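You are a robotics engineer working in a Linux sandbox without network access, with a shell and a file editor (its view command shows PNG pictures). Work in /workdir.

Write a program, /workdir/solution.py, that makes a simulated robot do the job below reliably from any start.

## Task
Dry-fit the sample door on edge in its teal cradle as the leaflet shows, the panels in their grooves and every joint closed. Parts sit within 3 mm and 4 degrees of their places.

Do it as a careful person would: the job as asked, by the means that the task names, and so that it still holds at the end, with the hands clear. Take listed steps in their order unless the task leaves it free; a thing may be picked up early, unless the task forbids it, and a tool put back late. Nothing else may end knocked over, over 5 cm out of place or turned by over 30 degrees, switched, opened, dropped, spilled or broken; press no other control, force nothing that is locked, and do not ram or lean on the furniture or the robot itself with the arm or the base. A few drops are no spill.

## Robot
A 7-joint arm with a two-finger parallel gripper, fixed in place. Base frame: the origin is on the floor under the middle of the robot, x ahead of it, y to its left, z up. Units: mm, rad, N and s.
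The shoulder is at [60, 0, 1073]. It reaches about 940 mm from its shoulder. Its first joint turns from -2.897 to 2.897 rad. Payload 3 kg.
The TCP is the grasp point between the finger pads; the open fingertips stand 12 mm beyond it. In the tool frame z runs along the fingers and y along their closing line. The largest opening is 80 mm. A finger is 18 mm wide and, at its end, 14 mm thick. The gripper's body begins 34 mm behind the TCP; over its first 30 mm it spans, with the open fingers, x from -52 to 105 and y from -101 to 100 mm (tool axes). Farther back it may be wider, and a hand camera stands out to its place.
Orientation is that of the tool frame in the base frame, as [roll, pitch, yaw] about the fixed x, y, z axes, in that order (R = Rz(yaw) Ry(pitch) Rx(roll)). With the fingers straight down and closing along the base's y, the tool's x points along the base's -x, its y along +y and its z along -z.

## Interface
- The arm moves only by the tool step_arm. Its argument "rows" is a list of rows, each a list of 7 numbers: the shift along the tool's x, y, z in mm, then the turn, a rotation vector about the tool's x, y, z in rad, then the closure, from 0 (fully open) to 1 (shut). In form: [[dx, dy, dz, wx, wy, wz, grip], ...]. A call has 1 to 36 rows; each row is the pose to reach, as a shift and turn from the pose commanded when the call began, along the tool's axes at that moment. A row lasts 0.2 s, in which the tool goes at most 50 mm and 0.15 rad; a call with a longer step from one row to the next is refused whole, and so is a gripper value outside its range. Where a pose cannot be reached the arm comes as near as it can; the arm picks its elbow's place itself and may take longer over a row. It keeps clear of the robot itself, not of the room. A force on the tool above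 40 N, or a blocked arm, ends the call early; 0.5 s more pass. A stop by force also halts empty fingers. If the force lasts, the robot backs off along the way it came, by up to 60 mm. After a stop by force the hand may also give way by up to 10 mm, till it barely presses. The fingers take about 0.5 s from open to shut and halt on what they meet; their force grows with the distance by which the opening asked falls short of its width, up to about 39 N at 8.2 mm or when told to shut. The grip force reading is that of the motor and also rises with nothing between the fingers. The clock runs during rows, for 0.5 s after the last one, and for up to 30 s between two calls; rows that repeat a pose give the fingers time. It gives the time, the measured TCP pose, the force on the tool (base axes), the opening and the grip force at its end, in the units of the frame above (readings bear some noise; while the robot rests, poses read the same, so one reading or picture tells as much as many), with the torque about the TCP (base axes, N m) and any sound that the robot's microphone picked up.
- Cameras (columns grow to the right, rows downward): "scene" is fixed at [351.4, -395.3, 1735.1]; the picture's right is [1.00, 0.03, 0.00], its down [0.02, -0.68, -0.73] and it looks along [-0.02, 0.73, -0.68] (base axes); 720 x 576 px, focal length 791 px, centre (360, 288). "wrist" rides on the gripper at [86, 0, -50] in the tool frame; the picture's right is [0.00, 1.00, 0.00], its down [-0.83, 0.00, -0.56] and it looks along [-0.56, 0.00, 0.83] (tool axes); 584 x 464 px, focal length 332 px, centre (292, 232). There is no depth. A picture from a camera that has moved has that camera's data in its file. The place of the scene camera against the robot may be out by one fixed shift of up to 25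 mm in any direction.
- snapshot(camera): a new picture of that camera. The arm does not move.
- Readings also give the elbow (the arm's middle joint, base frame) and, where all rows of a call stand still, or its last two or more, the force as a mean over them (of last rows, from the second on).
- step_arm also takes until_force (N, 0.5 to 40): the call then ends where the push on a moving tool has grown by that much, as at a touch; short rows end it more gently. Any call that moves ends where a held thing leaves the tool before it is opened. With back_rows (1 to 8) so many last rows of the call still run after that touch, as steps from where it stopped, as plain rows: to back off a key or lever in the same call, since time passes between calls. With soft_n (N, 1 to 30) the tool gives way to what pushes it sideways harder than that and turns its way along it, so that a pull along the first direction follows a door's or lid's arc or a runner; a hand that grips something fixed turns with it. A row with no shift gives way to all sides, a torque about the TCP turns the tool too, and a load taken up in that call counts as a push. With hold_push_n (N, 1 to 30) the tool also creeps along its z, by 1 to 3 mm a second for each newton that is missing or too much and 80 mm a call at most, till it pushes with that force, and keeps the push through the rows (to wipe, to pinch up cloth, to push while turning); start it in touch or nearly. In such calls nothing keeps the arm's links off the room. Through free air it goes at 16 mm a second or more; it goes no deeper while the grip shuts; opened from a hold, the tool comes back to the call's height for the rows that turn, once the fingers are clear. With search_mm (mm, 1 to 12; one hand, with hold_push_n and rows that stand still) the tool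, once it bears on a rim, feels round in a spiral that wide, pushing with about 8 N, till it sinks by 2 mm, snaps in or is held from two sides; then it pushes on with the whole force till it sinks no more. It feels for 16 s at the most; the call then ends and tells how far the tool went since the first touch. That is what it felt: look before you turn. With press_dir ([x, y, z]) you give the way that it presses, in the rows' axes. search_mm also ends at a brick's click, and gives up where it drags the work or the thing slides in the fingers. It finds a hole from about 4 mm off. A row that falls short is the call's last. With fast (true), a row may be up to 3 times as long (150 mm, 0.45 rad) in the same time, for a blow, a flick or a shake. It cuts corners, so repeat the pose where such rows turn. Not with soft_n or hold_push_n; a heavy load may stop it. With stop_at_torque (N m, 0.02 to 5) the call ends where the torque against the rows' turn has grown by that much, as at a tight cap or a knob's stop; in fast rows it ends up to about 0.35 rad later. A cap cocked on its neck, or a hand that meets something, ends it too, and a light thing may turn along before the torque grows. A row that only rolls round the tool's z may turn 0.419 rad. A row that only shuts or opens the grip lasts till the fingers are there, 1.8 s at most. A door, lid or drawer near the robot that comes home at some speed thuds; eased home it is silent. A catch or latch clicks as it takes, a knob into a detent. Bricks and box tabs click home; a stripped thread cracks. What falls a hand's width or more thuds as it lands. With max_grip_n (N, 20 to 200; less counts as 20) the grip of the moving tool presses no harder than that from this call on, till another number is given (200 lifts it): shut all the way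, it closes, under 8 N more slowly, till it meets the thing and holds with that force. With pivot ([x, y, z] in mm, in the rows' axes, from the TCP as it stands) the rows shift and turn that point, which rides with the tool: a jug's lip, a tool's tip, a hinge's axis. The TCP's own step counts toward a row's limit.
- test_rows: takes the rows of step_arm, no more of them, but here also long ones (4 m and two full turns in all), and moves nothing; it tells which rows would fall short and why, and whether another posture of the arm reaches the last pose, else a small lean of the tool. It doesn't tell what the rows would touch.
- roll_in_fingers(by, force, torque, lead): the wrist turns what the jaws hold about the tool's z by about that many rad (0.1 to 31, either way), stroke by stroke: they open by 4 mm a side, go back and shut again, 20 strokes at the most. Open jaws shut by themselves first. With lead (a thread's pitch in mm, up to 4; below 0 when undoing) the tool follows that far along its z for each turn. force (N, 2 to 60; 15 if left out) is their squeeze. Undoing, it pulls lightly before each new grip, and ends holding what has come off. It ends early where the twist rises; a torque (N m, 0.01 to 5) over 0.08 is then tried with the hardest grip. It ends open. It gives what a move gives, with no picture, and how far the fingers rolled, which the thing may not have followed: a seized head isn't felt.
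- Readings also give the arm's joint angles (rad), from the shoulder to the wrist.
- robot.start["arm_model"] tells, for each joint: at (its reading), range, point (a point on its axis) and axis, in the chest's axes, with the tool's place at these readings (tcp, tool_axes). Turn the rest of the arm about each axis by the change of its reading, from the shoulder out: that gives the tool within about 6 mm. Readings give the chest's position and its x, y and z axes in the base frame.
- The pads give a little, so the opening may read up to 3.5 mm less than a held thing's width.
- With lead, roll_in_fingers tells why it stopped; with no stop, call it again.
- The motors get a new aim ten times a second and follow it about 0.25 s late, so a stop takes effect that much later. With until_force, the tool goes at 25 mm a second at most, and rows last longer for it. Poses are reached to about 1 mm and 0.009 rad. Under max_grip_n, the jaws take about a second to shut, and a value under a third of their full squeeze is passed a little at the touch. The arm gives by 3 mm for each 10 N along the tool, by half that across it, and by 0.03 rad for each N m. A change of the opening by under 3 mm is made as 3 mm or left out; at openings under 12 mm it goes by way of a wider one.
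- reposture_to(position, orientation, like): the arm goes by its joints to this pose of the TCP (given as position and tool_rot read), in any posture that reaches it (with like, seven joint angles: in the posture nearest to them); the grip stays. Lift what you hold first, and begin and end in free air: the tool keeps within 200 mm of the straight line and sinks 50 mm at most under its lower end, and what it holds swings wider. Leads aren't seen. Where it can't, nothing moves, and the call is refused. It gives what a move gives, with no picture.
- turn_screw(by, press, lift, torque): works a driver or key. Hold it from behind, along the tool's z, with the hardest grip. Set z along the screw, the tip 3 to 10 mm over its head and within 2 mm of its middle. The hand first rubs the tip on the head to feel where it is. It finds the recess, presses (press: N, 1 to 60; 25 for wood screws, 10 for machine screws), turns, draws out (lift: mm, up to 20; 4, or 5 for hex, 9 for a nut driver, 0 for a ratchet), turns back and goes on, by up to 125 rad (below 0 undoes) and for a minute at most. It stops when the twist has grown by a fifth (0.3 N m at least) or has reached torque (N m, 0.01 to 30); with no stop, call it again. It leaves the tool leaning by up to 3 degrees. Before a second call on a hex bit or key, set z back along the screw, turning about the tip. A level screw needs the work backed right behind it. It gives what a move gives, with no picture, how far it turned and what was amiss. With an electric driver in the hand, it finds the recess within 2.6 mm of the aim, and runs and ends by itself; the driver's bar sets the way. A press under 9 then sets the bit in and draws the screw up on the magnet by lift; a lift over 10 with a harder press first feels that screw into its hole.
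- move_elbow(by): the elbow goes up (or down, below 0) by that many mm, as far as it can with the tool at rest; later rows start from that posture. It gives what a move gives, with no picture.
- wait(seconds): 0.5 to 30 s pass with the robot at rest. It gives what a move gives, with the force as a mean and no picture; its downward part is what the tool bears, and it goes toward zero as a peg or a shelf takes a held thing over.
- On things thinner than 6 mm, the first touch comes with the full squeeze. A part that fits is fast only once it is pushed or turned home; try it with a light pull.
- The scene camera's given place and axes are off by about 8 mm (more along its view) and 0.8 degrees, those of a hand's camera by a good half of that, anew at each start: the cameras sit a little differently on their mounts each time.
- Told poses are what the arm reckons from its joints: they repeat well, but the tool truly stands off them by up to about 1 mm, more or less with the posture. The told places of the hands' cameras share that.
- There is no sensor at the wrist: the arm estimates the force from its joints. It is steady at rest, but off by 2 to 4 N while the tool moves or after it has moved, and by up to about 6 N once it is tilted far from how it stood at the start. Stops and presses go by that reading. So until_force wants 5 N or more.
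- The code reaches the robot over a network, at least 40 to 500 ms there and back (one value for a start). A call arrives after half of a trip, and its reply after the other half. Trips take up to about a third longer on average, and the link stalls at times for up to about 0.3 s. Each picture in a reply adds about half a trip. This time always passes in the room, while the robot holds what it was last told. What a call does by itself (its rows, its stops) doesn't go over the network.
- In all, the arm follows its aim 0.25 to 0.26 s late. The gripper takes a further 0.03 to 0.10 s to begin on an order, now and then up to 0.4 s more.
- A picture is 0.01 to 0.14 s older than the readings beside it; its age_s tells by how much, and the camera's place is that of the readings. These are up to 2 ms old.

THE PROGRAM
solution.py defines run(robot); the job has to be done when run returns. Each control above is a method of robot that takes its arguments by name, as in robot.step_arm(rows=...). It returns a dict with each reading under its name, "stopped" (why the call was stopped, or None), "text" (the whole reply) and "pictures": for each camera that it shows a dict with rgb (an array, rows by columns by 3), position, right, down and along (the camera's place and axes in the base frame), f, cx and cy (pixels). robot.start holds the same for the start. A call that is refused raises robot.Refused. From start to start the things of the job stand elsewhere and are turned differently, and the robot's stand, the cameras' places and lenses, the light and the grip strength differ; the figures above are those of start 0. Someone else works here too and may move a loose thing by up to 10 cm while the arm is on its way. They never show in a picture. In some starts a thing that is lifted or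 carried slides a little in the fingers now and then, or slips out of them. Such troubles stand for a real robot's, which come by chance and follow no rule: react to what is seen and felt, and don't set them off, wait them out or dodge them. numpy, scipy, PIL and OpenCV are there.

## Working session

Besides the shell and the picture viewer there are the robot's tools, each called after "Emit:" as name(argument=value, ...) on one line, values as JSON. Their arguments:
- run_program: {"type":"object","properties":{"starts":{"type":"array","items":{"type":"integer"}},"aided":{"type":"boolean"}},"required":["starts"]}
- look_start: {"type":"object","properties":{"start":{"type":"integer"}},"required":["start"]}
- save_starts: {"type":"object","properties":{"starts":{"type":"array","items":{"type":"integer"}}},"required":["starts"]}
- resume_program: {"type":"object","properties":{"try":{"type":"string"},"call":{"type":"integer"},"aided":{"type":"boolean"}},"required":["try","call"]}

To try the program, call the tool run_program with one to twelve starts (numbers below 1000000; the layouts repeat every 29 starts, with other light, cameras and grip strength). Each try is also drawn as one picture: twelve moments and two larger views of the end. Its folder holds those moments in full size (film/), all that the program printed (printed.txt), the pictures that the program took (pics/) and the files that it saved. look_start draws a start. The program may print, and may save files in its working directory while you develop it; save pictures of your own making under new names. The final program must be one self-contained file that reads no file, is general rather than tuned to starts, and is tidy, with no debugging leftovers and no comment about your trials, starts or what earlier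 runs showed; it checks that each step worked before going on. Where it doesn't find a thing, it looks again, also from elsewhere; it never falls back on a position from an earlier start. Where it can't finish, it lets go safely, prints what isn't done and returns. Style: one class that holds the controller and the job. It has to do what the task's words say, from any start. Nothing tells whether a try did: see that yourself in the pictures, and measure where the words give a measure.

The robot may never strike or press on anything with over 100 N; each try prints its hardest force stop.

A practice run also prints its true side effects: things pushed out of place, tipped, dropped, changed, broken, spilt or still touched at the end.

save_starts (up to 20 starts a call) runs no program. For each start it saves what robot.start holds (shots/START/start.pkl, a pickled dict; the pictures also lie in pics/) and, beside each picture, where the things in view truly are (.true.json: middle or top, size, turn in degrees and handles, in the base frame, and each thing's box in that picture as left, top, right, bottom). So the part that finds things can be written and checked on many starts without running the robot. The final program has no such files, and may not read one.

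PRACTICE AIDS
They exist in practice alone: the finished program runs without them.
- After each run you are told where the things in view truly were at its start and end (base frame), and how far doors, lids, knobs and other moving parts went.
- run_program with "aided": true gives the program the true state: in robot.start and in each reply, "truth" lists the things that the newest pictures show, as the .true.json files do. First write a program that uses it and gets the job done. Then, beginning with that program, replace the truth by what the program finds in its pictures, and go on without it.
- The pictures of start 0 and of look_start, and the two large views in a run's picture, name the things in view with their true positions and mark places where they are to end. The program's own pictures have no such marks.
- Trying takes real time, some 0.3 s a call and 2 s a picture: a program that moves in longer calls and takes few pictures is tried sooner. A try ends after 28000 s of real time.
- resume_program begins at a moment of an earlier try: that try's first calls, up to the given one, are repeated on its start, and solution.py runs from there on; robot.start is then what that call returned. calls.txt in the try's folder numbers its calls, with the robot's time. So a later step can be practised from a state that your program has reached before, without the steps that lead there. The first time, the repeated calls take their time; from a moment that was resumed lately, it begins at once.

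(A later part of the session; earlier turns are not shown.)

```bash
cd /workdir/dev && sed -n 1,330p p6_job.py
```

```text
# ---------------------------------------------------------------- the job

TABLE = body("table", np.eye(4))
BOARD_BELOW_SHOULDER = 341.0
HOVER = 70.0
MOST_MOVES = 45
MOST_MISHAPS = 8
SURVEY = [([0, -30, 0], 430, -90, 0), ([-300, -30, 0], 420, -90, 5), ([-300, -60, 0], 400, 150, 30),
          ([-60, -60, 0], 400, 150, 30), ([230, -50, 30], 420, 180, 15)]
SEARCH = [([300, -30, 0], 420, -90, 5), ([0, 90, 0], 380, 180, 25), ([-120, 90, 0], 380, 0, 25),
          ([0, -150, 0], 380, -90, 0), ([-450, 40, 0], 420, -90, 0)]
STILE_SPOTS = [(216, 95), (-230, 105), (200, -135), (-200, -135), (0, -135), (260, -135), (-260, -135)]
RAIL_SPOTS = [0, 90, -90, 180, 45, -45, 135, -150, 250, -210, 320, -280]
FRONT = ([0, 0, 115], 300, -90, -25)
LEAFLET = [SimpleNamespace(name=name, kind=kind, pose=pose) for name, kind, pose in (
    ("bottom stile", "bottom stile", shift(z=STILE_TOP - 22.5)),
    ("left end rail", "end rail", shift(-137.5, 0, MIDDLE)),
    ("left panel", "panel", shift(-68.75, 0, MIDDLE - 0.5)),
    ("mid rail", "mid rail", shift(z=MIDDLE)),
    ("right end rail", "end rail", shift(137.5, 0, MIDDLE) @ turn(z=180)),
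    ("right panel", "panel", shift(68.75, 0, MIDDLE - 0.5)),
    ("top stile", "top stile", shift(z=MIDDLE + 77.5)))]
FINISHED = [body(step.kind, shift(0, y, 3) @ step.pose) for step in LEAFLET[:-1] for y in (-4, 4)]


def camera_pose(target, distance, heading, tilt):
    """The tool's pose from which the hand camera looks at the target."""
    return (shift(*target) @ turn(z=heading) @ turn(y=-tilt) @ turn(x=180)
            @ shift(0.561 * distance - 86, 0, 50 - 0.828 * distance))


def same_poses(kind, pose):
    """The poses in which an upright part looks the same as in this one."""
    return [pose] if kind == "end rail" else [pose, pose @ turn(z=180)]


def upright(part):
    return part.pose[2, 2] > 0.9


def in_door(part):
    x, y, z = part.pose[:3, 3]
    return upright(part) and abs(y) < 0.1 * z + 3 and abs(x) < 150


def in_place(part, step):
    """Whether a part sits home; one that is only just put in has to be closer than one that was passed before."""
    limit = 2.6 if part.kind == "panel" or part.step is step else 1.6
    offsets = [apart(part.pose, pose) for pose in same_poses(step.kind, step.pose)]
    return part.kind == step.kind and any(distance < limit and angle < 2.5 for distance, angle in offsets)


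def lift_to_clear(kind, pose, others):
    """How far a part has to be above this pose to be free of everything."""
    lifts = np.arange(0, 200, 2.0)
    gaps = clearance([shift(z=z) @ pose for z in lifts], boxes_of([body(kind, np.eye(4))]), boxes_of(others))
    return lifts[gaps < 3].max(initial=0) + 3


def stays_up(start, end):
    """Whether a part that is dragged like this stays on the board, or on the table if it lies there."""
    on_board = [(np.abs(pose[:2, 3]) < limit).all() for pose, limit in ((start, [440, 160]), (end, [425, 145]))]
    return on_board[1] or not on_board[0] and end[1, 3] > -180


class Mishap(Exception):
    """Something did not go as planned; the scene has to be looked over before going on."""


class DoorFitter:
    """Moves the arm, keeps track of the parts and works through the leaflet."""

    def __init__(self, robot):
        self.robot = robot
        self.arm = arm_model(robot.start)
        self.reading = robot.start
        self.frame = np.eye(4)      # the kit frame in the base frame
        self.aim = self.tool        # the tool pose last commanded, in the base frame
        self.mount = np.eye(4)      # the hand camera's mounting error
        self.bias = np.eye(4)       # where the tool truly is, seen from its told pose
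        self.closure = 0.0
        self.fixtures = [KIT, TABLE]
        self.parts = []
        self.held = None
        self.hold = None
        self.origin = None          # where the held part was taken from
        self.gripped = None         # the held part's pose in the tool frame when the fingers shut
        self.in_hand = None         # the same as last measured

    # ------------------------------------------------------------ state

    @property
    def tool(self):
        """The tool's pose as the arm tells it."""
        pose = shift(*self.reading["position"])
        pose[:3, :3] = Rotation.from_euler("xyz", self.reading["tool_rot"]).as_matrix()
        return inv(self.frame) @ pose

    @property
    def joints(self):
        return np.array(self.reading["joint angles"])

    @property
    def gap(self):
        return self.reading["finger_gap"]

    def around(self, part=None):
        """All known bodies but this one."""
        return [b for b in self.fixtures + self.parts if b is not part]

    def steps_left(self):
        return [step for step in LEAFLET if not any(part.step is step for part in self.parts)]

    def take_note(self, reply):
        self.reading = reply
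        if self.held:
            self.held.pose = self.tool @ self.bias @ self.in_hand
            if self.gap < self.hold.width - 4:
                part, self.held = self.held, None
                part.pose = self.origin
                raise Mishap(f"the {part.kind} slipped out of the fingers")

    # ------------------------------------------------------------ moving

    def glide(self, goal, pace=25.0, touch=None):
        """Moves the tool straight to the goal, `pace` mm a row; tells whether something stopped it."""
        while True:
            start = self.aim
            twist = to_twist(inv(start) @ self.frame @ goal)
            count = int(max(np.linalg.norm(twist[:3]) / pace, np.linalg.norm(twist[3:]) / 0.08)) + 1
            shares = np.arange(1, min(count, 36) + 1) / count
            rows = [[*(twist * share).tolist(), self.closure] for share in shares]
            self.reading = self.robot.step_arm(rows=rows, **({"until_force": touch} if touch else {}))
            stopped, reached = bool(self.reading["stopped"]), self.frame @ self.tool
            gone = (inv(start) @ reached)[:3, 3] @ twist[:3] / max(twist[:3] @ twist[:3], 1.0)
            self.aim = start @ from_twist(twist * (np.clip(gone, 0, 1) if stopped else shares[-1]))
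            if apart(self.aim, reached)[0] > (2 if stopped else 6):
                self.aim, stopped = reached, True
            self.take_note(self.reading)
            if stopped or count <= 36:
                return stopped

    def move(self, goal, pace=25.0, touch=None):
        """Glides through what should be free air."""
        if self.glide(goal, pace, touch):
            raise Mishap(f"the arm was stopped: {self.reading['stopped']}")

    def rise(self, height, pace=10.0):
        self.move(shift(z=height) @ inv(self.frame) @ self.aim, pace)

    def set_fingers(self, opening):
        closure = float(np.clip(1 - opening / 80, 0, 1))
        if closure != self.closure:
            self.closure = closure
            self.take_note(self.robot.step_arm(rows=[[0, 0, 0, 0, 0, 0, closure]] * 2))

    def follow(self, poses, joints):
        """Joint angles for poses close to the posture `joints`, or None if one is out of reach."""
        solved, arrived = solve_joints(self.arm, self.frame @ np.array(poses), np.tile(joints, (len(poses), 1)), 24, 0.15)
        return solved if arrived.all() and joint_room(self.arm, solved).min() > LEAST_ROOM else None

    def has_room(self, tools, margin):
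        """For each tool pose, whether the hand keeps this margin and what it holds twice that."""
        obstacles = boxes_of(self.around(self.held))
        room = hand_is_clear(tools, self.gap, obstacles, margin)
        if self.held:
            room &= clearance(tools @ self.in_hand, boxes_of([body(self.held.kind, np.eye(4))]), obstacles) > 2 * margin
        return room

    def headroom(self, pose):
        """How far the tool has to be above this pose to swing freely."""
        heights = np.arange(0, 241, 20.0)
        return heights[self.has_room(np.array([shift(z=z) @ pose for z in heights]), 15).argmax()]

    def swings_clear(self, start, end):
        tools, points, _ = forward(self.arm, np.linspace(start, end, 10 + int(20 * np.abs(end - start).max())))
        return (link_clearance(apply(inv(self.frame), points), boxes_of(self.around(self.held))).min() > 12
                and self.has_room(inv(self.frame) @ tools, 12).all())

    def find_way(self, start, end):
        """The shortest clear way between two postures, by way of postures drawn towards a point high over the board."""
        shoulder = apply(inv(self.frame), self.arm.points[0])
        hub = apply(self.frame, shoulder + [*-450 * shoulder[:2] / np.linalg.norm(shoulder[:2]), 150])
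        stops = np.repeat(np.linspace(start, end, 5), 5, axis=0)
        poses = forward(self.arm, stops)[0]
        poses[:, :3, 3] += np.tile([0.12, 0.25, 0.45, 0.7, 1.0], 5)[:, None] * (hub - poses[:, :3, 3]) * [0.3, 0.3, 1]
        stops = np.clip(solve_joints(self.arm, poses, stops, 16, 0.1)[0], self.arm.low + LEAST_ROOM, self.arm.high - LEAST_ROOM)
        stops = np.vstack([start, end, stops])
        lengths = 1 + np.linalg.norm(stops[:, None] - stops, axis=2)
        while True:
            onward, way = dijkstra(lengths, indices=1, return_predecessors=True)[1], [0]
            if onward[0] < 0:
                raise Mishap("no clear way was found")
            while way[-1] != 1:
                way.append(onward[way[-1]])
            blocked = next(((a, b) for a, b in zip(way, way[1:]) if not self.swings_clear(stops[a], stops[b])), None)
            if blocked is None:
                return stops[way[1:]]
            lengths[blocked] = lengths[blocked[::-1]] = 0

    def swing(self, joints, splits=3):
        """Goes to a posture by the joints, in parts if the whole is refused."""
        pose = forward(self.arm, joints[None])[0][0]
        try:
            self.reading = self.robot.reposture_to(
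                position=pose[:3, 3].tolist(), like=joints.tolist(),
                orientation=Rotation.from_matrix(pose[:3, :3]).as_euler("xyz").tolist())
        except self.robot.Refused as refusal:
            if not splits:
                raise Mishap(f"the arm can't get there: {refusal}") from refusal
            self.swing((self.joints + joints) / 2, splits - 1)
            self.swing(joints, splits - 1)
        astray = self.reading["stopped"] or apart(pose, self.frame @ self.tool)[0] > 3
        self.aim = self.frame @ self.tool if astray else pose
        self.take_note(self.reading)
        if astray:
            raise Mishap(f"the arm was stopped: {self.reading['stopped']}")

    def travel(self, goal, joints):
        """Goes to a pose with the given posture: straight up out of tight places, across, and straight down."""
        up, down = self.headroom(self.tool), self.headroom(goal)
        if up:
            self.rise(up, 25)
        end = solve_joints(self.arm, self.frame @ shift(z=down) @ goal, joints[None], 24, 0.15 * bool(down))[0][0]
        self.bias = np.eye(4)
        for stop in self.find_way(self.joints, end):
            for between in np.linspace(self.joints, stop, 2 + int(np.abs(stop - self.joints)[:6].max() / 1.7))[1:]:
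                self.swing(between)
        if apart(inv(self.frame) @ self.aim, goal)[0] > 0.5:
            self.move(goal)

    def posture_above(self, pose, rise, obstacles, near):
        """Joint angles `rise` above a tool pose, if the arm can come straight down from there to the pose."""
        for joints in postures(self.arm, self.frame @ pose, near)[:4]:
            path = self.follow([shift(z=z) @ pose for z in (0, rise / 2, rise)], joints)
            if path is not None and link_clearance(apply(inv(self.frame), forward(self.arm, path)[1]), obstacles).min() > 3:
                return path[-1]
        return None

    # ------------------------------------------------------------ looking

    def look(self):
        """A picture from the hand, lined up with the kit and with the bottom stile once that is fitted."""
        view = make_view(self.robot.snapshot(camera="wrist")["pictures"]["wrist"], self.frame, self.tool, self.gap, self.mount)
        fit([view], [body("kit", np.eye(4), FIXED)], self.fixtures[2:] + self.parts, [5, 3, 2, 1.5], settle=True)
        self.bias = inv(view.tool) @ true_tool(view)
        return view

    def go_to_look(self, target, distance, heading, tilt):
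        obstacles = boxes_of(self.around(self.held))
        for turned, tilted in product((0, 25, -25, 50, -50), (0, 12, -12)):
            pose = camera_pose(target, distance, heading + turned, tilt + tilted)
            joints = self.posture_above(pose, 0, obstacles, self.joints)
            if joints is not None and hand_is_clear(pose, 80, obstacles, 15)[0]:
                self.travel(pose, joints)
                return True
        return False

    def glimpse_kit(self):
        """The kit's rough place and the leaflet from the scene camera; the arm moves aside if it hides the cradle."""
        shoulder, picture = self.arm.points[0], self.robot.start["pictures"]["scene"]
        for aside in (-0.5, 1.0, -0.5):
            scene = make_view(picture, np.eye(4))
            score, rough = find_cradle(scene, shoulder, shoulder[2] - BOARD_BELOW_SHOULDER)
            if score > 0.3:
                kit = body("kit", rough, [20, 20, 15, 1, 1, 3])
                fit([scene], [kit], [], [12, 9, 7, 5, 3, 2, 1.5])
                scene.camera = inv(kit.pose) @ scene.camera
                self.frame, self.fixtures = rough, [KIT, TABLE, find_leaflet([scene], [KIT])]
                return
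            self.rise(max(0.0, shoulder[2] + 100 - self.aim[2, 3]), 25)
            self.swing(self.joints + [aside, 0, 0, 0, 0, 0, 0])
            picture = self.robot.snapshot(camera="scene")["pictures"]["scene"]
        raise Mishap("the cradle is not to be seen")

    def find_kit(self):
        """Sets the kit frame and the hand camera's mounting from a round of pictures, and finds the parts in them."""
        self.glimpse_kit()
        shots = [(self.robot.snapshot(camera="wrist")["pictures"]["wrist"], self.frame @ self.tool)
                 for spot in SURVEY if self.go_to_look(*spot)]
        if not shots:
            raise Mishap("the kit is out of reach")
        mount = mount_from_pads([make_view(picture, np.eye(4), tool) for picture, tool in shots])
        views = [make_view(picture, np.eye(4), tool, 80, mount) for picture, tool in shots]
        rough = find_cradle(views[0], self.arm.points[0], self.frame[2, 3])[1]
        kit = body("kit", rough, [20, 20, 10, 0.01, 0.01, 3])
        fit(views[:1], [kit], [], [10, 7, 5, 3])
        fit(views, [kit], [], [12, 9, 6])
        fit(views, [kit], [], [6, 5, 4, 3, 2, 1.5, 1.5], settle=True, mounting=True)
        log("kit", edge_support(views, kit, []), to_twist(views[0].mount), self.fixtures[2])
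        if edge_support(views, kit, [])[0] < 0.45:
            raise Mishap("the cradle could not be measured")
        self.frame, self.mount = kit.pose, views[0].mount
        for view in views:
            view.told, view.tool, view.camera = (inv(self.frame) @ p for p in (view.told, view.tool, view.camera))
        self.take_stock(views)

    def take_stock(self, views):
        """Finds the parts outside the door anew, looking from further places while some are missing."""
        fitted = [part for part in self.parts if in_door(part)]
        last_seen = [part for part in self.parts if not in_door(part)]
        self.parts = fitted + find_parts(views, fitted, last_seen)
        if len(self.parts) < len(LEAFLET):
            more = [self.look() for spot in SEARCH if self.go_to_look(*spot)]
            self.parts += find_parts(views + more, self.parts, last_seen)
        log("stock", self.parts)

    def survey(self):
        """Looks the whole board over."""
        self.inspect()
        self.take_stock([self.look() for spot in SURVEY if self.go_to_look(*spot)])
        if any(in_door(part) and not part.step for part in self.parts):
            self.inspect()

    def neighbours(self, part):
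        """The bodies that may hide this part."""
        return [b for b in self.around(part) if b is not TABLE]

    def check_hold(self):
        """Measures how the part sits in the fingers; tells whether the picture confirms it."""
        view = self.look()
        self.held.pose = true_tool(view) @ self.gripped
        found = fit_in_hand(view, self.held, self.hold.width, self.neighbours(self.held))
        log("hold", found.kind, found.support, to_twist(inv(true_tool(view)) @ found.pose @ inv(self.gripped)), found.pose[:3, 3])
        if found.support > 0.4:
            self.in_hand = inv(true_tool(view)) @ found.pose
        self.held.pose = true_tool(view) @ self.in_hand
        return found.support > 0.4
```

```bash
cd /workdir/dev && sed -n 330,650p p6_job.py; cat tail.py ds.py lib.py kinsim.py
```

```text
    def inspect(self):
        """Measures the door's parts from the front; forgets those that have gone and tells whether all were there."""
        self.set_fingers(80)
        self.go_to_look(*FRONT)
        view = self.look()
        fitted = [part for part in self.parts if in_door(part)]
        for part in fitted:
            height = next(step.pose[2, 3] for step in LEAFLET if step.kind == part.kind)
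            part.pose = shift(part.pose[0, 3], 0, height) @ turn(z=180 * (part.pose[0, 0] < 0))
        for part in fitted:
            found = fit_in_door(view, part, self.neighbours(part))
            part.pose = found.pose
            part.step = next((step for step in LEAFLET if in_place(part, step)), None)
            log("inspect", part.kind, found.support, found.pose[:3, 3], np.degrees(np.arccos(min(1, found.pose[2, 2]))), bool(part.step))
            if found.support < 0.35:
                self.parts = [other for other in self.parts if other is not part]
        return all(any(part is other for other in self.parts) for part in fitted)

    # ------------------------------------------------------------ picking and placing

    def plan(self, part, grasps, targets=None, extra=()):
        """The cheapest grasp that works where the part is and at one of `targets(grasp)`, or None."""
        obstacles = boxes_of(self.around(part) + list(extra))
        reachable = {}

        def posture(pose, opening):
            way = [shift(z=z) @ pose for z in (12, 35, HOVER)]
            if not (hand_is_clear(pose, opening, obstacles)[0] and hand_is_clear(way, opening, obstacles).all()):
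                return None
            key = (*np.round(pose[:3, :3].ravel() * 20), *np.round(pose[:3, 3] / 10))
            if key not in reachable:
                reachable[key] = self.posture_above(pose, HOVER, obstacles, self.joints)
            return reachable[key]

        for grasp in sorted(grasps, key=lambda g: g.cost):
            above = posture(part.pose @ grasp.pose, grasp.opening)
            for target in [] if above is None else targets(grasp) if targets else [None]:
                if target is None or posture(target @ grasp.settled, grasp.width + 14) is not None:
                    return SimpleNamespace(part=part, grasp=grasp, above=above, target=target)
        return None

    def hover(self, plan):
        """Goes over a part, measures it from close by and sets the fingers."""
        part, grasp = plan.part, plan.grasp
        self.set_fingers(80)
        self.travel(shift(z=HOVER) @ part.pose @ grasp.pose, plan.above)
        sigma = [2, 2, 0.4, 1, 0.4, 2] if upright(part) else [3, 1.5, 3, 2, 3, 2]
        found = best_fit([self.look()], part.kind, [part.pose], self.neighbours(part), sigma, (8, 6, 4, 3, 2, 1.5))
        log("hover", part.kind, found.support, to_twist(inv(part.pose) @ found.pose), found.pose[:3, 3])
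        if found.support < 0.4:
            raise Mishap(f"the {part.kind} is no longer where it was")
        part.pose = found.pose
        self.set_fingers(grasp.opening)

    def pick(self, plan):
        part, grasp = plan.part, plan.grasp
        log("pick", part.kind, grasp.cost, grasp.opening, part.pose[:3, 3], to_twist(grasp.pose))
        self.hover(plan)
        goal = part.pose @ grasp.pose @ inv(self.bias)
        self.move(shift(z=35) @ goal)
        self.move(goal, 4, 10)
        self.set_fingers(0)
        log("gap", self.gap, self.reading["grip_force"], self.reading["force"])
        if not -3.5 < self.gap - grasp.width < 2:
            raise Mishap(f"the fingers missed the {part.kind}")
        offset = to_twist(inv(self.tool @ self.bias) @ part.pose @ grasp.pose) * [1, 0, 1, 0, 1, 0]
        self.held, self.hold, self.origin, part.step = part, grasp, part.pose, None
        self.gripped = self.in_hand = from_twist(offset) @ inv(grasp.settled)
        if not self.check_hold() or apart(self.in_hand, self.gripped)[0] > 8:
            self.release()
            raise Mishap(f"the {part.kind} was not gripped as planned")

    def tool_for(self, pose):
        """The told tool pose that brings the held part to this pose."""
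        return pose @ inv(self.in_hand) @ inv(self.bias)

    def carry(self, pose):
        """Lifts the held part out and brings it over a pose; gives the height from which it enters there."""
        others = self.around(self.held)
        self.rise(lift_to_clear(self.held.kind, self.held.pose, others) + 30, 8)
        entry = lift_to_clear(self.held.kind, pose, others)
        goal = shift(z=entry + 35) @ pose @ inv(self.in_hand)
        joints = self.posture_above(pose @ inv(self.in_hand), entry + 35, boxes_of(others), self.joints)
        if joints is None:
            raise Mishap("the place is out of reach")
        self.travel(goal, joints)
        self.check_hold()
        return entry

    def lower(self, pose):
        """Lowers the held part towards a pose till it bears on something; gives the height that is left."""
        drop = self.held.pose[2, 3] - pose[2, 3]
        self.glide(self.tool_for(shift(z=-7) @ pose), 2 if drop < 30 else 3.5, 10)
        log("lower", self.held.pose[:3, 3] - pose[:3, 3], self.reading["force"], bool(self.reading["stopped"]))
        return self.held.pose[2, 3] - pose[2, 3]

    def seat(self, pose, entry, careful):
        """Puts the held part down from `entry` mm above, trying a little aside if it catches."""
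        for aside in ((0, 0), (0, 1.2), (0, -1.2), (2, 0), (-2, 0), (0, 2.4), (0, -2.4)):
            self.glide(self.tool_for(shift(z=entry + 3) @ pose), 8, 12)
            if not self.check_hold() and careful:
                raise Mishap(f"the {self.held.kind} has shifted in the fingers")
            self.move(self.tool_for(shift(*aside, entry) @ pose), 4)
            if self.lower(shift(*aside) @ pose) < 3.5:
                return
            self.rise(entry + pose[2, 3] - self.held.pose[2, 3], 5)
        raise Mishap(f"the {self.held.kind} would not go in")

    def nudge(self, pose):
        """Rights the held part, shifts it along the groove and presses it down."""
        for x in (self.held.pose[0, 3] - pose[0, 3], 0):
            self.glide(self.tool_for(shift(x, 0, 1.5) @ pose), 2, 10)
        self.lower(pose)

    def release(self):
        part, self.held = self.held, None
        self.set_fingers(self.hold.width + 14)
        self.rise(45)
        if part.pose[2, 2] < -0.9 and "stile" not in part.kind:
            part.pose = part.pose @ turn(x=180)

    def place(self, pose, careful=True):
        """Brings the held part to a pose from above and lets go; if `careful`, only while its hold is certain."""
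        self.seat(pose, self.carry(pose), careful)
        self.release()

    def let_go(self):
        """Frees the hand after a mishap: what it holds goes back where it came from, or else straight down."""
        if not self.held:
            self.set_fingers(min(self.gap + 14, 80))
            self.rise(60)
            return
        try:
            self.place(self.origin, careful=False)
        except Mishap:
            if self.held:
                self.lower(shift(z=-self.held.pose[2, 3]) @ self.held.pose)
                self.release()

    # ------------------------------------------------------------ lying rails

    def plan_stand_up(self, step, rail):
        """Plans to stand a lying rail in the groove: at its place if the fingers have room there, else beside it."""
        grasps = flat_grasps(rail, (40, 30, 48, 20), (45, 50, 40, 55), (0,))
        for grasp in grasps:
            grasp.cost += 3 * (step.kind == "end rail" and grasp.flip[0, 0] * step.pose[0, 0] < 0)
        spots = [shift(x, 0, MIDDLE) for x in (55 if step.kind == "mid rail" else step.pose[0, 3], 55, -55)]
        standing = [TABLE] + [part for part in self.parts if in_door(part) and part.kind != "bottom stile"]
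        spots = [spot for spot in spots if gap_between([body(rail.kind, spot)], standing) > 10][:1]
        return self.plan(rail, grasps, lambda grasp: [spot @ inv(grasp.flip) for spot in spots]) if spots else None

    def handy(self, part, pose):
        """Whether a part that is put down like this can be taken easily when its turn comes."""
        start, part.pose = part.pose, pose
        if gap_between([part], [other for other in self.parts if other is not part]) < 25:
            plan = None
        elif "stile" in part.kind:
            plan = self.plan(part, top_grasps(part), extra=FINISHED)
        else:
            plan = self.plan_stand_up(next(s for s in self.steps_left() + LEAFLET if s.kind == part.kind), part)
        part.pose = start
        return plan is not None and plan.grasp.cost < 5

    def move_aside(self, part):
        """Moves a stile or a lying rail to a free spot; tells whether a way was found."""
        if "stile" in part.kind:
            spots = [shift(x, y, 22.5) @ turn(z=180 * (part.pose[0, 0] < 0)) for x, y in STILE_SPOTS]
        else:
            spots = [shift(x, -118, 9.5) @ turn(z=yaw) @ turn(x=90 * np.sign(part.pose[2, 1]))
                     for x, yaw in product(RAIL_SPOTS, (0, 180, 35, 215, -35, 145))]
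        handy = cache(lambda i: self.handy(part, spots[i]))
        plan = self.plan(part, moving_grasps(part), lambda grasp: (spot for i, spot in enumerate(spots) if handy(i)))
        if plan:
            self.pick(plan)
            self.place(plan.target, careful=False)
        return bool(plan)

    def plan_drag(self, part, good):
        """Plans to drag a lying part under the fingertips to a place nearby where `good()` holds."""
        start, obstacles = part.pose, boxes_of(self.around(part))
        own = boxes_of([body(part.kind, np.eye(4))])
        least = min(clearance(shift(z=3) @ start, own, obstacles)[0], 2.5) - 0.5
        presses = list(islice(filter(None, (self.plan(part, [press]) for press in fingertip_presses(part))), 8))
        moves = sorted(product((25, 50, 90), range(0, 360, 45), (0, 30, -30, 60, -60)), key=lambda m: m[0] + abs(m[2]))
        for distance, heading, yaw in moves if presses and not good() else []:
            step = turn(z=heading)[:3, 0] * distance
            way = np.array([shift(*start[:3, 3] + share * step) @ turn(z=share * yaw) @ shift(*-start[:3, 3]) @ start
                            for share in np.linspace(0, 1, 8)])
            if not stays_up(start, way[-1]) or clearance(shift(z=3) @ way, own, obstacles).min() < least:
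                continue
            plan = next((plan for plan in presses if hand_is_clear(way @ plan.grasp.pose, plan.grasp.opening, obstacles).all()
                         and self.follow(way @ plan.grasp.pose, plan.above) is not None), None)
            part.pose = way[-1]
            worthwhile = plan and good()
            part.pose = start
            if worthwhile:
                plan.target = way[-1]
                return plan
        return None

    def drag(self, plan):
        part, press = plan.part, plan.grasp.pose
        log("drag", part.kind, part.pose[:3, 3], plan.target[:3, 3], apart(part.pose, plan.target), plan.grasp.opening, plan.grasp.cost)
        self.hover(plan)
        self.move(shift(z=12) @ part.pose @ press)
        if not self.glide(shift(z=-8) @ part.pose @ press, 2, 7):
            raise Mishap(f"the fingers missed the {part.kind}")
        depth = (self.tool - part.pose @ press)[2, 3] - 4.5
        self.move(shift(z=depth) @ part.pose @ press, 2)
        self.glide(shift(z=depth) @ plan.target @ press, 4)
        log("dragged", depth, self.reading["force"], self.reading["stopped"])
        part.pose = plan.target
        self.rise(45)
        self.survey()

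    def fetch(self, parts):
        """Makes one of these parts easier to grip, by moving it or what is in its way; tells whether that could be done."""
        nearby = [p for p in self.parts if all(p is not part for part in parts) and gap_between([p], parts) < 60]
        free = [part for part in parts + nearby if part.kind != "panel" and not in_door(part)
                and not self.covered(part) and (self.shut_in(part) or not self.handy(part, part.pose))]
        if any(self.move_aside(part) for part in free):
            return True
        for rail in (part for part in free if "rail" in part.kind):
            plan = self.plan_drag(rail, lambda: self.plan(rail, easy_grasps(rail)))
            if plan:
                self.drag(plan)
                return True
        return False

    def shut_in(self, part):
        """Whether the door would be in the arm's way to this part later on."""
        return not (in_door(part) or part.kind == "panel" or self.plan(part, moving_grasps(part), extra=FINISHED))

    def covered(self, part):
        others = [p for p in self.parts if p is not part and p.pose[2, 3] > part.pose[2, 3] + 3]
        return bool(others) and gap_between([body(part.kind, shift(z=12) @ part.pose)], others) < -3

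    def raise_rail(self, step, rails):
        """Stands one of these rails up, or else works towards that."""
        plans = [plan for plan in (self.plan_stand_up(step, rail) for rail in rails if not self.covered(rail)) if plan]
        if plans:
            plan = min(plans, key=lambda plan: plan.grasp.cost)
            self.pick(plan)
            self.place(plan.target)
        elif not self.fetch(rails):
            raise Mishap(f"no {step.kind} can be gripped")

    # ------------------------------------------------------------ the steps

    def put_in(self, step, part):
        """Brings an upright part to its place from above; one that is nearly there is first tried with a nudge."""
        targets = sorted(same_poses(step.kind, step.pose), key=lambda pose: apart(pose, part.pose)[1])
        offset = np.abs(part.pose - step.pose)[:3, 3]
        part.nudged = not part.nudged and (offset < [7, 15, 3]).all() and apart(part.pose, targets[0])[1] < 10
        plan = self.plan(part, top_grasps(part), lambda grasp: targets[:1] if part.nudged else targets)
        if plan is None:
            if not self.fetch([part]):
                raise Mishap(f"the {part.kind} can't be gripped")
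            return
        self.pick(plan)
        if part.nudged:
            self.nudge(plan.target)
            self.release()
        else:
            self.place(plan.target)

    def advance(self, step):
        """Makes one move towards having this step done."""
        if step is LEAFLET[1] and any(self.shut_in(part) and self.fetch([part]) for part in self.parts):
            return
        parts = [part for part in self.parts if part.kind == step.kind and not part.step]
        standing = [part for part in parts if upright(part)]
        lids = [part for part in self.parts if part.kind == "top stile" and in_door(part)]
        if lids and parts and step is not LEAFLET[-1]:
            if not self.move_aside(lids[0]):
                raise Mishap("the top stile can't be taken off again")
        elif standing:
            self.put_in(step, min(standing, key=lambda part: apart(part.pose, step.pose)[0]))
        elif parts and "rail" in step.kind:
            self.raise_rail(step, parts)
        else:
            raise Mishap(f"no {step.kind} is to be seen")
        if not self.inspect():
            raise Mishap("a part of the door is not where it was put")

    def work(self):
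        """Works through the leaflet; after a mishap it frees the hand and looks everything over before going on."""
        mishaps, upset = 0, False
        for _ in range(MOST_MOVES):
            try:
                if upset:
                    self.let_go()
                if not self.parts:
                    self.find_kit()
                elif upset:
                    self.survey()
                upset = False
                if not self.steps_left() or mishaps > MOST_MISHAPS:
                    break
                log("STEP", self.steps_left()[0].name)
                self.advance(self.steps_left()[0])
            except Mishap as mishap:
                print(f"Mishap: {mishap}.")
                log("MISHAP", mishap)
                mishaps, upset = mishaps + 1, True
        if upset:
            with suppress(Mishap):
                self.let_go()
        left = ", ".join(step.name for step in self.steps_left())
        print(f"Not done: {left}." if left else "The door is dry-fitted.")
        log("END", left, mishaps)


def run(robot):
    DoorFitter(robot).work()


# ---- development only
import pickle, time, traceback
_T0 = time.time(); _N = [0]
def _fmt(a):
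    if isinstance(a, SimpleNamespace): return a.kind[:3] + _fmt(a.pose[:3, 3].round()) + (f"{a.support:.2f}" if hasattr(a, "support") else "")
    if isinstance(a, np.ndarray) and a.shape == (6,): a = a * [1, 1, 1, 57.3, 57.3, 57.3]
    if isinstance(a, (list, tuple, np.ndarray)): return "[" + " ".join(_fmt(x) for x in a) + "]"
    if isinstance(a, (float, np.floating)): return f"{a:.2f}".rstrip("0").rstrip(".") if abs(a) < 1 else f"{a:.1f}".rstrip("0").rstrip(".")
    return str(a)
_LOG = []
def log(*a):
    _LOG.append(f"{_N[0]} " + " ".join(_fmt(x) for x in a))
    if globals().get("VERBOSE"): print(_LOG[-1], flush=True)
class _Rec:
    def __init__(s, robot):
        s.robot, s.Refused, s.start, s.calls = robot, robot.Refused, robot.start, []
    def __getattr__(s, name):
        def call(**k):
            _N[0] += 1
            try: r = getattr(s.robot, name)(**k)
            except s.Refused as e:
                s.calls.append((name, k, str(e))); log("REFUSED", name, str(e)[:200]); raise
            c = dict(r)
            if c.get("pictures"): c["pictures"] = {n: dict(p, rgb=cv2.imencode(".png", p["rgb"])[1]) for n, p in c["pictures"].items()}
            s.calls.append((name, k, c)); return r
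        return call
_run = run
_ch = DoorFitter.check_hold
def _check_hold(self):
    if DEV_SCENE: self.robot.snapshot(camera="scene")
    return _ch(self)
DoorFitter.check_hold = _check_hold
DEV_SCENE = True
import copy, sys
_STATES = {}
def _state(f, where):
    return copy.deepcopy(dict(where=where, frame=f.frame, mount=f.mount, parts=f.parts, held=f.held, hold=f.hold, gripped=f.gripped, in_hand=f.in_hand,
                              leaflet=f.fixtures[2:], tool=f.tool, gap=f.gap, joints=f.joints, aim=f.aim, bias=f.bias, closure=f.closure, origin=f.origin))
_look = DoorFitter.look
def _looked(self):
    view = _look(self)
    _STATES[_N[0]] = dict(_state(self, sys._getframe(1).f_code.co_name), error=view.error)
    return view
DoorFitter.look = _looked
def run(robot):
    rec = _Rec(robot)
    try: _run(rec)
    except Exception: log(traceback.format_exc())
    finally:
        pickle.dump(dict(start=rec.start, calls=rec.calls, source=_SRC, states=_STATES), open("rec.pkl", "wb"))
        open("log.txt", "w").write("\n".join(_LOG) + "\n")
        print("calls", _N[0], "real", round(time.time() - _T0), "|", _LOG[-1][-150:])
from lib import *
import replay as RP, copy, re, lib
lib.log=lambda *a:0
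def rec(run): return pickle.load(open(RP.rundir(run)+'/rec.pkl','rb'))
def view_of(R,i):
    S=R['states'][i]; p=RP.decode(R['calls'][i-1][2])['pictures']['wrist']
    v=make_view(p,S['frame'],S['tool'],S['gap'],S['mount']); v.error=S['error']; v.camera=v.told@v.error@v.mount
    return v
def truth_of(R,i,frame):
    t=R['calls'][i-1][2].get('truth') or []; t=t['things'] if isinstance(t,dict) else t
    return truth(dict(truth=t),frame)
def fitter(R,i):
    S=copy.deepcopy(R['states'][i]); f=DoorFitter.__new__(DoorFitter)
    f.__dict__.update(DoorFitter(SimpleNamespace(start=R['start'])).__dict__)
    j=i-1
    while isinstance(R['calls'][j][2],str) or 'position' not in R['calls'][j][2]: j-=1
    f.reading=R['calls'][j][2]
    for k in 'frame mount parts held hold gripped in_hand aim bias closure origin'.split(): setattr(f,k,S[k])
    f.fixtures=[KIT,TABLE]+S['leaflet']
    for p in f.parts:
        if p.step: p.step=next(s for s in LEAFLET if s.name==p.step.name)
    return f
def runs(*pre): return [os.path.basename(d) for a in pre for d in sorted(glob.glob(f'/workdir/runs/{a}*'))]
import sys,os,time,glob
os.environ.setdefault('OMP_NUM_THREADS','1')
sys.path.insert(0,'/workdir/dev')
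for f in sorted(glob.glob('/workdir/dev/p[0-9]_*.py')): exec(compile(open(f).read(),f,'exec'))
from data import *
np.set_printoptions(suppress=True,linewidth=200,precision=2)
def draw(view,things,others=[],sc=1,col=(255,0,255)):
    im=cv2.resize(view.image.clip(0,255).astype(np.uint8),None,fx=sc,fy=sc,interpolation=cv2.INTER_CUBIC)
    for t in things:
        P=apply(t.pose,SHAPES[t.kind].points);u=project(view,P)[~hidden(view,P,things+others)]
        for a in u[in_frame(view,u)]: cv2.circle(im,tuple(np.round(((a+.5)*sc-.5)*8).astype(int)),6,col,-1,cv2.LINE_AA,3)
    return im
def calib(D):
    V=[make_view(x,np.eye(4),x['tool']) for x in D['shots'][:5]]
    m=mount_from_pads(V)
    V=[make_view(x,np.eye(4),x['tool'],80,m) for x in D['shots'][:5]]
    sc,k=find_cradle(V[0],[60,0],732)
    kit=body('kit',k,[20,20,10,.01,.01,3])
    fit(V[:1],[kit],[],[10,7,5,3]);fit(V,[kit],[],[12,9,6])
    fit(V,[kit],[],[6,5,4,3,2,1.5,1.5],True,True)
    W=[make_view(x,kit.pose,inv(kit.pose)@x['tool'],80,V[0].mount) for x in D['shots']]
    for w in W: fit([w],[body('kit',np.eye(4),FIXED)],[],[5,3,2,1.5],True)
    return kit.pose,W
def truth(D,kit):
    out=[]
    for x in D['truth']:
        if x['name'] in('door stile','end rail','mid rail','door panel'):
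            out.append((x['name'],apply(inv(kit),x['centre']),(x['yaw']-np.degrees(np.arctan2(kit[1,0],kit[0,0]))+180)%360-180,x['tilt']))
    return out
def cviews(s):
    D=load(s); c=pickle.load(open(f'/workdir/dev/cache/c{s}.pkl','rb')); k=c['kit']
    W=[make_view(x,k,inv(k)@x['tool'],80,c['mount']) for x in D['shots']]
    for w,e in zip(W,c['err']): w.error=e; w.camera=w.told@e@w.mount
    return D,k,W
from lib import *
import copy
LY=pickle.load(open('cache/layouts.pkl','rb'))
OUT=[]
def log(*a):
    if a[0] in('pick','drag','MISHAP'): OUT.append(f"{a[0]}:{a[1] if a[0]=='MISHAP' else a[1][:3]}"+(f'{a[2]:.1f}' if a[0]=='pick' else f'{(a[3]-a[2]).round()}{a[4][1]:.0f}' if a[0]=='drag' else ''))
    if a[0]=='END': OUT.append(str(a[1]))
import lib; lib.log=log; lib.print=lambda *a,**k:0
class Sim(DoorFitter):
    def __init__(s,lay):
        kit,B,L,arm,q0=copy.deepcopy(LY[lay])
        s.arm=arm; s.frame=kit; s.q=q0; s.T=forward(arm,q0[None])[0][0]; s.aim=s.T; s.bias=np.eye(4); s.closure=0; s.g=80
        s.fixtures=[KIT,TABLE,L]; s.parts=B; s.go_to=None; s.held=None; s.reading={'stopped':None,'grip_force':0,'force':0}; s.n=0
    tool=property(lambda s:inv(s.frame)@s.T); joints=property(lambda s:s.q); gap=property(lambda s:s.g)
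    def find_kit(s): s.go_to_look(*SURVEY[-1])
    def survey(s): pass
    def look(s): return None
    def hover(s,plan):
        s.set_fingers(80); s.travel(shift(z=HOVER)@plan.part.pose@plan.grasp.pose,plan.above); s.set_fingers(plan.grasp.opening)
    def check_hold(s): return True
    def inspect(s):
        s.g=80; s.go_to_look(*FRONT)
        for p in s.parts: p.step=next((t for t in LEAFLET if in_place(p,t)),None)
        return True
    def note(s):
        s.aim=s.T
        if s.held: s.held.pose=s.tool@s.in_hand
    def glide(s,goal,pace=25,touch=None):
        q=s.q[None]
        T0=s.T; tw=to_twist(inv(T0)@s.frame@goal)
        for k in (.25,.5,.75,1):
            q,ok=solve_joints(s.arm,T0@from_twist(tw*k),q,20,.1)
        if not ok[0]: OUT.append('SHORT')
        s.q=q[0]; s.T=s.frame@goal; s.note(); return touch==7
    def swing(s,j,splits=0): s.n+=1; s.q=j; s.T=forward(s.arm,j[None])[0][0]; s.note()
    def set_fingers(s,o): s.g=o if o else s.w
    def pick(s,plan): s.w=plan.grasp.width; super().pick(plan)
    def lower(s,pose): s.glide(s.tool_for(pose)); return 0
if __name__=='__main__':
  for lay in map(int,sys.argv[1:]) if len(sys.argv)>1 else range(29):
    OUT.clear(); t=time.time(); f=Sim(lay)
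    f.go_to_look(*SURVEY[-1])
    try: f.work()
    except Mishap as m: OUT.append('FAIL')
    print(lay,round(time.time()-t),f.n,' '.join(OUT).replace('pick:',''),flush=True)
```

View /workdir/start0/pics/000_scene.png

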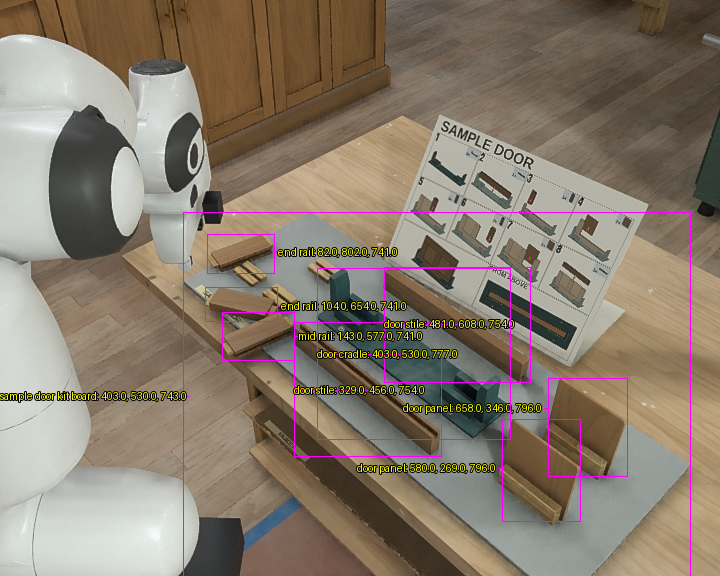

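```bash
cd /workdir/dev && cat t20.py t27.py mkholds.py replay.py slips.py; ls ../runs | tail -30; du -sh ../runs cache; df -h /workdir | tail -1
```

```text
from lib import *
H=pickle.load(open('cache/holds.pkl','rb')); rng=np.random.default_rng(int(sys.argv[2]) if len(sys.argv)>2 else 0)
res={}
for h in H[int(sys.argv[1])::2]:
    v=h['view']; v.image=v.image.astype(np.float32); T=true_tool(v); t=time.time()
    a=fit_in_hand(v,body(h['kind'],T@h['gripped']),h['width'],h['others']); dt=time.time()-t
    d=to_twist(inv(T)@a.pose@inv(h['gripped']))[[0,2,4]]*[1,1,57.3]
    down=inv(T)[:3,:3]@[0,0,-1]
    slip=shift(*(down*[1,0,1]*rng.uniform(2,18)+[rng.normal()*1.5*('stile' not in h['kind']),0,0]))@turn(y=rng.normal()*3)
    b=fit_in_hand(v,body(h['kind'],T@inv(slip)@inv(T)@a.pose),h['width'],h['others'])
    e=to_twist(inv(T)@b.pose@inv(a.pose)@T)[[0,2,4]]*[1,1,57.3]
    key=f"{h['kind'][-5:]}{h['width']:.0f}"
    bad=abs(e[1])>1.5 or abs(e[2])>1.5 or (abs(e[0])>1.5 and 'stile' not in key)
    res.setdefault(key,[]).append([a.support,*abs(d),*abs(e),bad,dt])
    if bad or np.abs(d).max()>2 or a.support<0.5: print(h['run'][4:],h['i'],key,f'{a.support:.2f}',d.round(1),'| slip',(to_twist(slip)[[0,2,4]]*[1,1,57.3]).round(),f'{b.support:.2f}',e.round(1))
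for k,r in res.items(): r=np.array(r); print(k,len(r),'min',r[:,0].min().round(2),r.mean(0))
from ds import *
res={}
for run in runs('016')[int(sys.argv[1])::2]:
    R=rec(run); seen=set()
    for i,S in R['states'].items():
        if S['where']!='inspect': continue
        v=view_of(R,i); T=truth_of(R,i,S['frame']); parts=[]
        for n,c,yaw,tilt in T:
            if abs(c[1])<10 and abs(c[0])<150 and c[2]>25 and min(tilt,180-tilt)<3:
                kind={'door panel':'panel','door stile':'top stile' if c[2]>100 else 'bottom stile'}.get(n,n)
                h=next(s.pose[2,3] for s in LEAFLET if s.kind==kind)
                parts.append(body(kind,shift(c[0],0,h)@turn(z=180*((abs(yaw)>90)!=(tilt>90)))))
        key=tuple(sorted((p.kind,round(p.pose[0,3]/20)) for p in parts))
        if key in seen: continue
        seen.add(key); lid=any(p.kind=='top stile' for p in parts)
        for p in parts:
            o=[KIT]+S['leaflet']+[q for q in parts if q is not p]
            b=best_fit([v],p.kind,[p.pose@shift(x) for x in (0,-5,5)],o,[2,.5,.2,.2,.1,.3],(4,3,2,1.5))
            e=b.pose[0,3]-p.pose[0,3]
            res.setdefault((p.kind,lid),[]).append((b.support,e,b.count))
            if b.support<0.5 and b.count>=20 or abs(e)>2: print(run,i,p.kind,lid,f'{b.support:.2f} e{e:.1f} n{b.count}',p.pose[0,3].round())
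for k,r in res.items():
    r=np.array(r); print(k,len(r),'sup',np.percentile(r[:,0],[0,10,50]),'ex',r[:,1].mean().round(2),r[:,1].std().round(2),'n',r[:,2].min())
from ds import *
out=[]
for run in runs(*sys.argv[1:]):
    R=rec(run); seen={}
    for i,S in R['states'].items():
        if S['where']!='check_hold': continue
        v=view_of(R,i); h=S['held']; T=true_tool(v); nominal=T@S['gripped']
        tr=[t for t in truth_of(R,i,S['frame'])+truth_of(R,i-1,S['frame']) if h.kind.split()[-1] in t[0]]
        if not tr: continue
        t=min(tr,key=lambda t:np.linalg.norm(t[1]-nominal[:3,3])); d=inv(T)[:3,:3]@(t[1]-nominal[:3,3])
        tilt=np.degrees(np.arccos(np.clip(nominal[2,2],-1,1))); dt=min(abs(tilt-t[3]),abs(180-tilt-t[3]))
        first=apart(nominal,S['origin'])[0]<8 and R['calls'][i-3][0]=='step_arm' and R['calls'][i-3][1]['rows'][0][:3]==[0,0,0]
        key=(h.kind,round(S['hold'].width),*np.round(nominal[:3,3]/15),first)
        seen[key]=seen.get(key,0)+1
        if seen[key]>1 and np.linalg.norm(d)<4: continue
        v.image=cv2.imencode('.png',v.image.round().astype(np.uint8))[1]; 
        out.append(dict(run=run,i=i,view=v,kind=h.kind,gripped=S['gripped'],width=S['hold'].width,first=first,d=d,dt=dt,others=[KIT]+S['leaflet']+[p for p in S['parts'] if p is not h]))
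        if np.linalg.norm(d)>3.5 or dt>3: print(run,i,h.kind,S['hold'].width,first,d.round(1),round(dt))
pickle.dump(out,open('cache/holds.pkl','wb')); print(len(out))
import sys,os,glob,pickle
os.environ.setdefault('OMP_NUM_THREADS','1')
import numpy as np,cv2
sys.path.insert(0,'/workdir/dev')
from mont import mont
np.set_printoptions(suppress=True,linewidth=200,precision=2)
class Stop(BaseException): pass
def rundir(n):
    return f'/workdir/runs/{n}' if os.path.isdir(f'/workdir/runs/{n}') else sorted(glob.glob(f'/workdir/runs/{n}*'))[0]
def source(run,new):
    if new: return ''.join(open(f).read() for f in sorted(glob.glob('/workdir/dev/p[0-9]_*.py')))+open('/workdir/dev/tail.py').read()
    return pickle.load(open(rundir(run)+'/rec.pkl','rb'))['source']
def decode(c):
    c=dict(c)
    if c.get('pictures'): c['pictures']={n:dict(p,rgb=cv2.imdecode(p['rgb'],1)) for n,p in c['pictures'].items()}
    return c
class Replay:
    class Refused(Exception): pass
    def __init__(s,run,upto):
        R=pickle.load(open(rundir(run)+'/rec.pkl','rb')); s.start=R['start']; s.calls=R['calls']; s.i=0; s.upto=upto
    def __getattr__(s,name):
        def call(**k):
            if s.i>=min(s.upto,len(s.calls)): raise Stop()
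            n,k0,r=s.calls[s.i]
            if n!=name: print('diverged at',s.i+1,n,name); raise Stop()
            s.i+=1; s.G['_N'][0]=s.i
            if isinstance(r,str): raise s.Refused(r)
            return decode(r)
        return call
def replay(run,upto=10**6,new=True,verbose=False):
    G={'VERBOSE':verbose}; exec(compile(source(run,new),'sol','exec'),G)
    r=Replay(run,upto); r.G=G; f=G['DoorFitter'](r)
    try: f.work()
    except Stop: pass
    return G,f,r
def pics(run,ids,cols=3,scale=1):
    R=pickle.load(open(rundir(run)+'/rec.pkl','rb'))['calls']
    mont([list(decode(R[i-1][2])['pictures'].values())[0]['rgb'] for i in ids],cols,'/workdir/v/m.png',scale)
def view_at(G,f,r,i):
    j=i-1
    while 'position' not in r.calls[j][2] or isinstance(r.calls[j][2],str): j-=1
    f.reading=r.calls[j][2]
    return G['make_view'](decode(r.calls[i-1][2])['pictures']['wrist'],f.frame,f.tool,f.gap,f.mount)
def draw(G,view,things,others=[],sc=1,col=(255,0,255)):
    im=cv2.resize(view.image.clip(0,255).astype(np.uint8),None,fx=sc,fy=sc,interpolation=cv2.INTER_CUBIC)
    for t in things:
        P=G['apply'](t.pose,G['SHAPES'][t.kind].points);u=G['project'](view,P)[~G['hidden'](view,P,things+others)]
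        for a in u[G['in_frame'](view,u)]: cv2.circle(im,tuple(np.round(((a+.5)*sc-.5)*8).astype(int)),7,col,-1,cv2.LINE_AA,3)
    return im
if __name__=='__main__':
    if sys.argv[1]=='pics': pics(sys.argv[2],[int(x) for x in sys.argv[3].split(',')],int(sys.argv[4]),float(sys.argv[5]))
    else: replay(sys.argv[1],int(sys.argv[2]) if len(sys.argv)>2 else 10**6,len(sys.argv)>3,True)
# true events in aided runs: things moved while not held, shifts in the fingers, drops
from replay import *
import re
from scipy.spatial.transform import Rotation
def things(r):
    t=r.get('truth'); return [x for x in (t['things'] if isinstance(t,dict) else t) or []]
def analyse(d):
    R=pickle.load(open(d+'/rec.pkl','rb')); C=R['calls']
    cr=[x for call in C if not isinstance(call[2],str) for x in things(call[2]) if x['name']=='door cradle']
    if not cr: return
    c=cr[0]; A=Rotation.from_euler('z',c['yaw'],degrees=True).as_matrix(); O=np.array([*c['centre'][:2],732]); k=lambda p:(np.array(p)-O)@A
    out=[]; last=[]; held=None; pose=None; lastclose=0
    for i,(n,kw,r) in enumerate(C,1):
        if isinstance(r,str): continue
        if n!='snapshot':
            pose=(np.array(r['position']),Rotation.from_euler('xyz',r['tool_rot']).as_matrix())
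            if n=='step_arm':
                cl=kw['rows'][-1][6]
                if cl==1 and lastclose<1 and last:
                    x=min(last,key=lambda x:np.linalg.norm(x['centre']-pose[0]))
                    held=dict(name=x['name'],off=(x['centre']-pose[0])@pose[1],gap=r['finger_gap'],z=pose[0][2],i=i,seen=np.zeros(3))
                if cl<1: held=None
                lastclose=cl
            if held and r['finger_gap']<held['gap']-3:
                out.append(f"{i} DROP {held['name']} +{pose[0][2]-held['z']:.0f} at{k(pose[0]).round()} {n[:4]} {'S' if r['stopped'] else ''} {r.get('sound') or ''}"); held=None
            elif r.get('sound'): out.append(f"{i} sound {r['sound']}")
            continue
        T=[x for x in things(r) if re.search('stile|rail|panel',x['name'])]
        if held:
            X=[x for x in T if x['name']==held['name']]
            if X:
                x=min(X,key=lambda x:np.linalg.norm((x['centre']-pose[0])@pose[1]-held['off']))
                dd=(x['centre']-pose[0])@pose[1]-held['off']
                if np.linalg.norm((dd-held['seen'])[[0,2]])>2.2 and np.linalg.norm(dd)<100: out.append(f"{i} shift {held['name']} g{held['gap']:.0f} {dd.round()} tilt{x['tilt']}"); held['seen']=dd
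        elif kw['camera']=='wrist': last=T
    print(os.path.basename(d),'; '.join(out).replace('door ',''))
for a in sys.argv[1:]:
    for d in sorted(glob.glob(f'/workdir/runs/{a}*')):
        if os.path.exists(d+'/rec.pkl'): analyse(d)
008_start27
008_start28
008_start5
008_start8
009_start0
010_start0
011_start0
012_start0
013_start0
014_start1
014_start11
014_start20
014_start24
014_start26
014_start6
014_start7
014_start8
015_start1
016_start1
016_start12
016_start13
016_start14
016_start15
016_start17
016_start18
016_start24
016_start26
016_start3
016_start7
016_start9
3.5G	../runs
108M	cache
/dev/vda        252G  5.2G   77G   7% /
```

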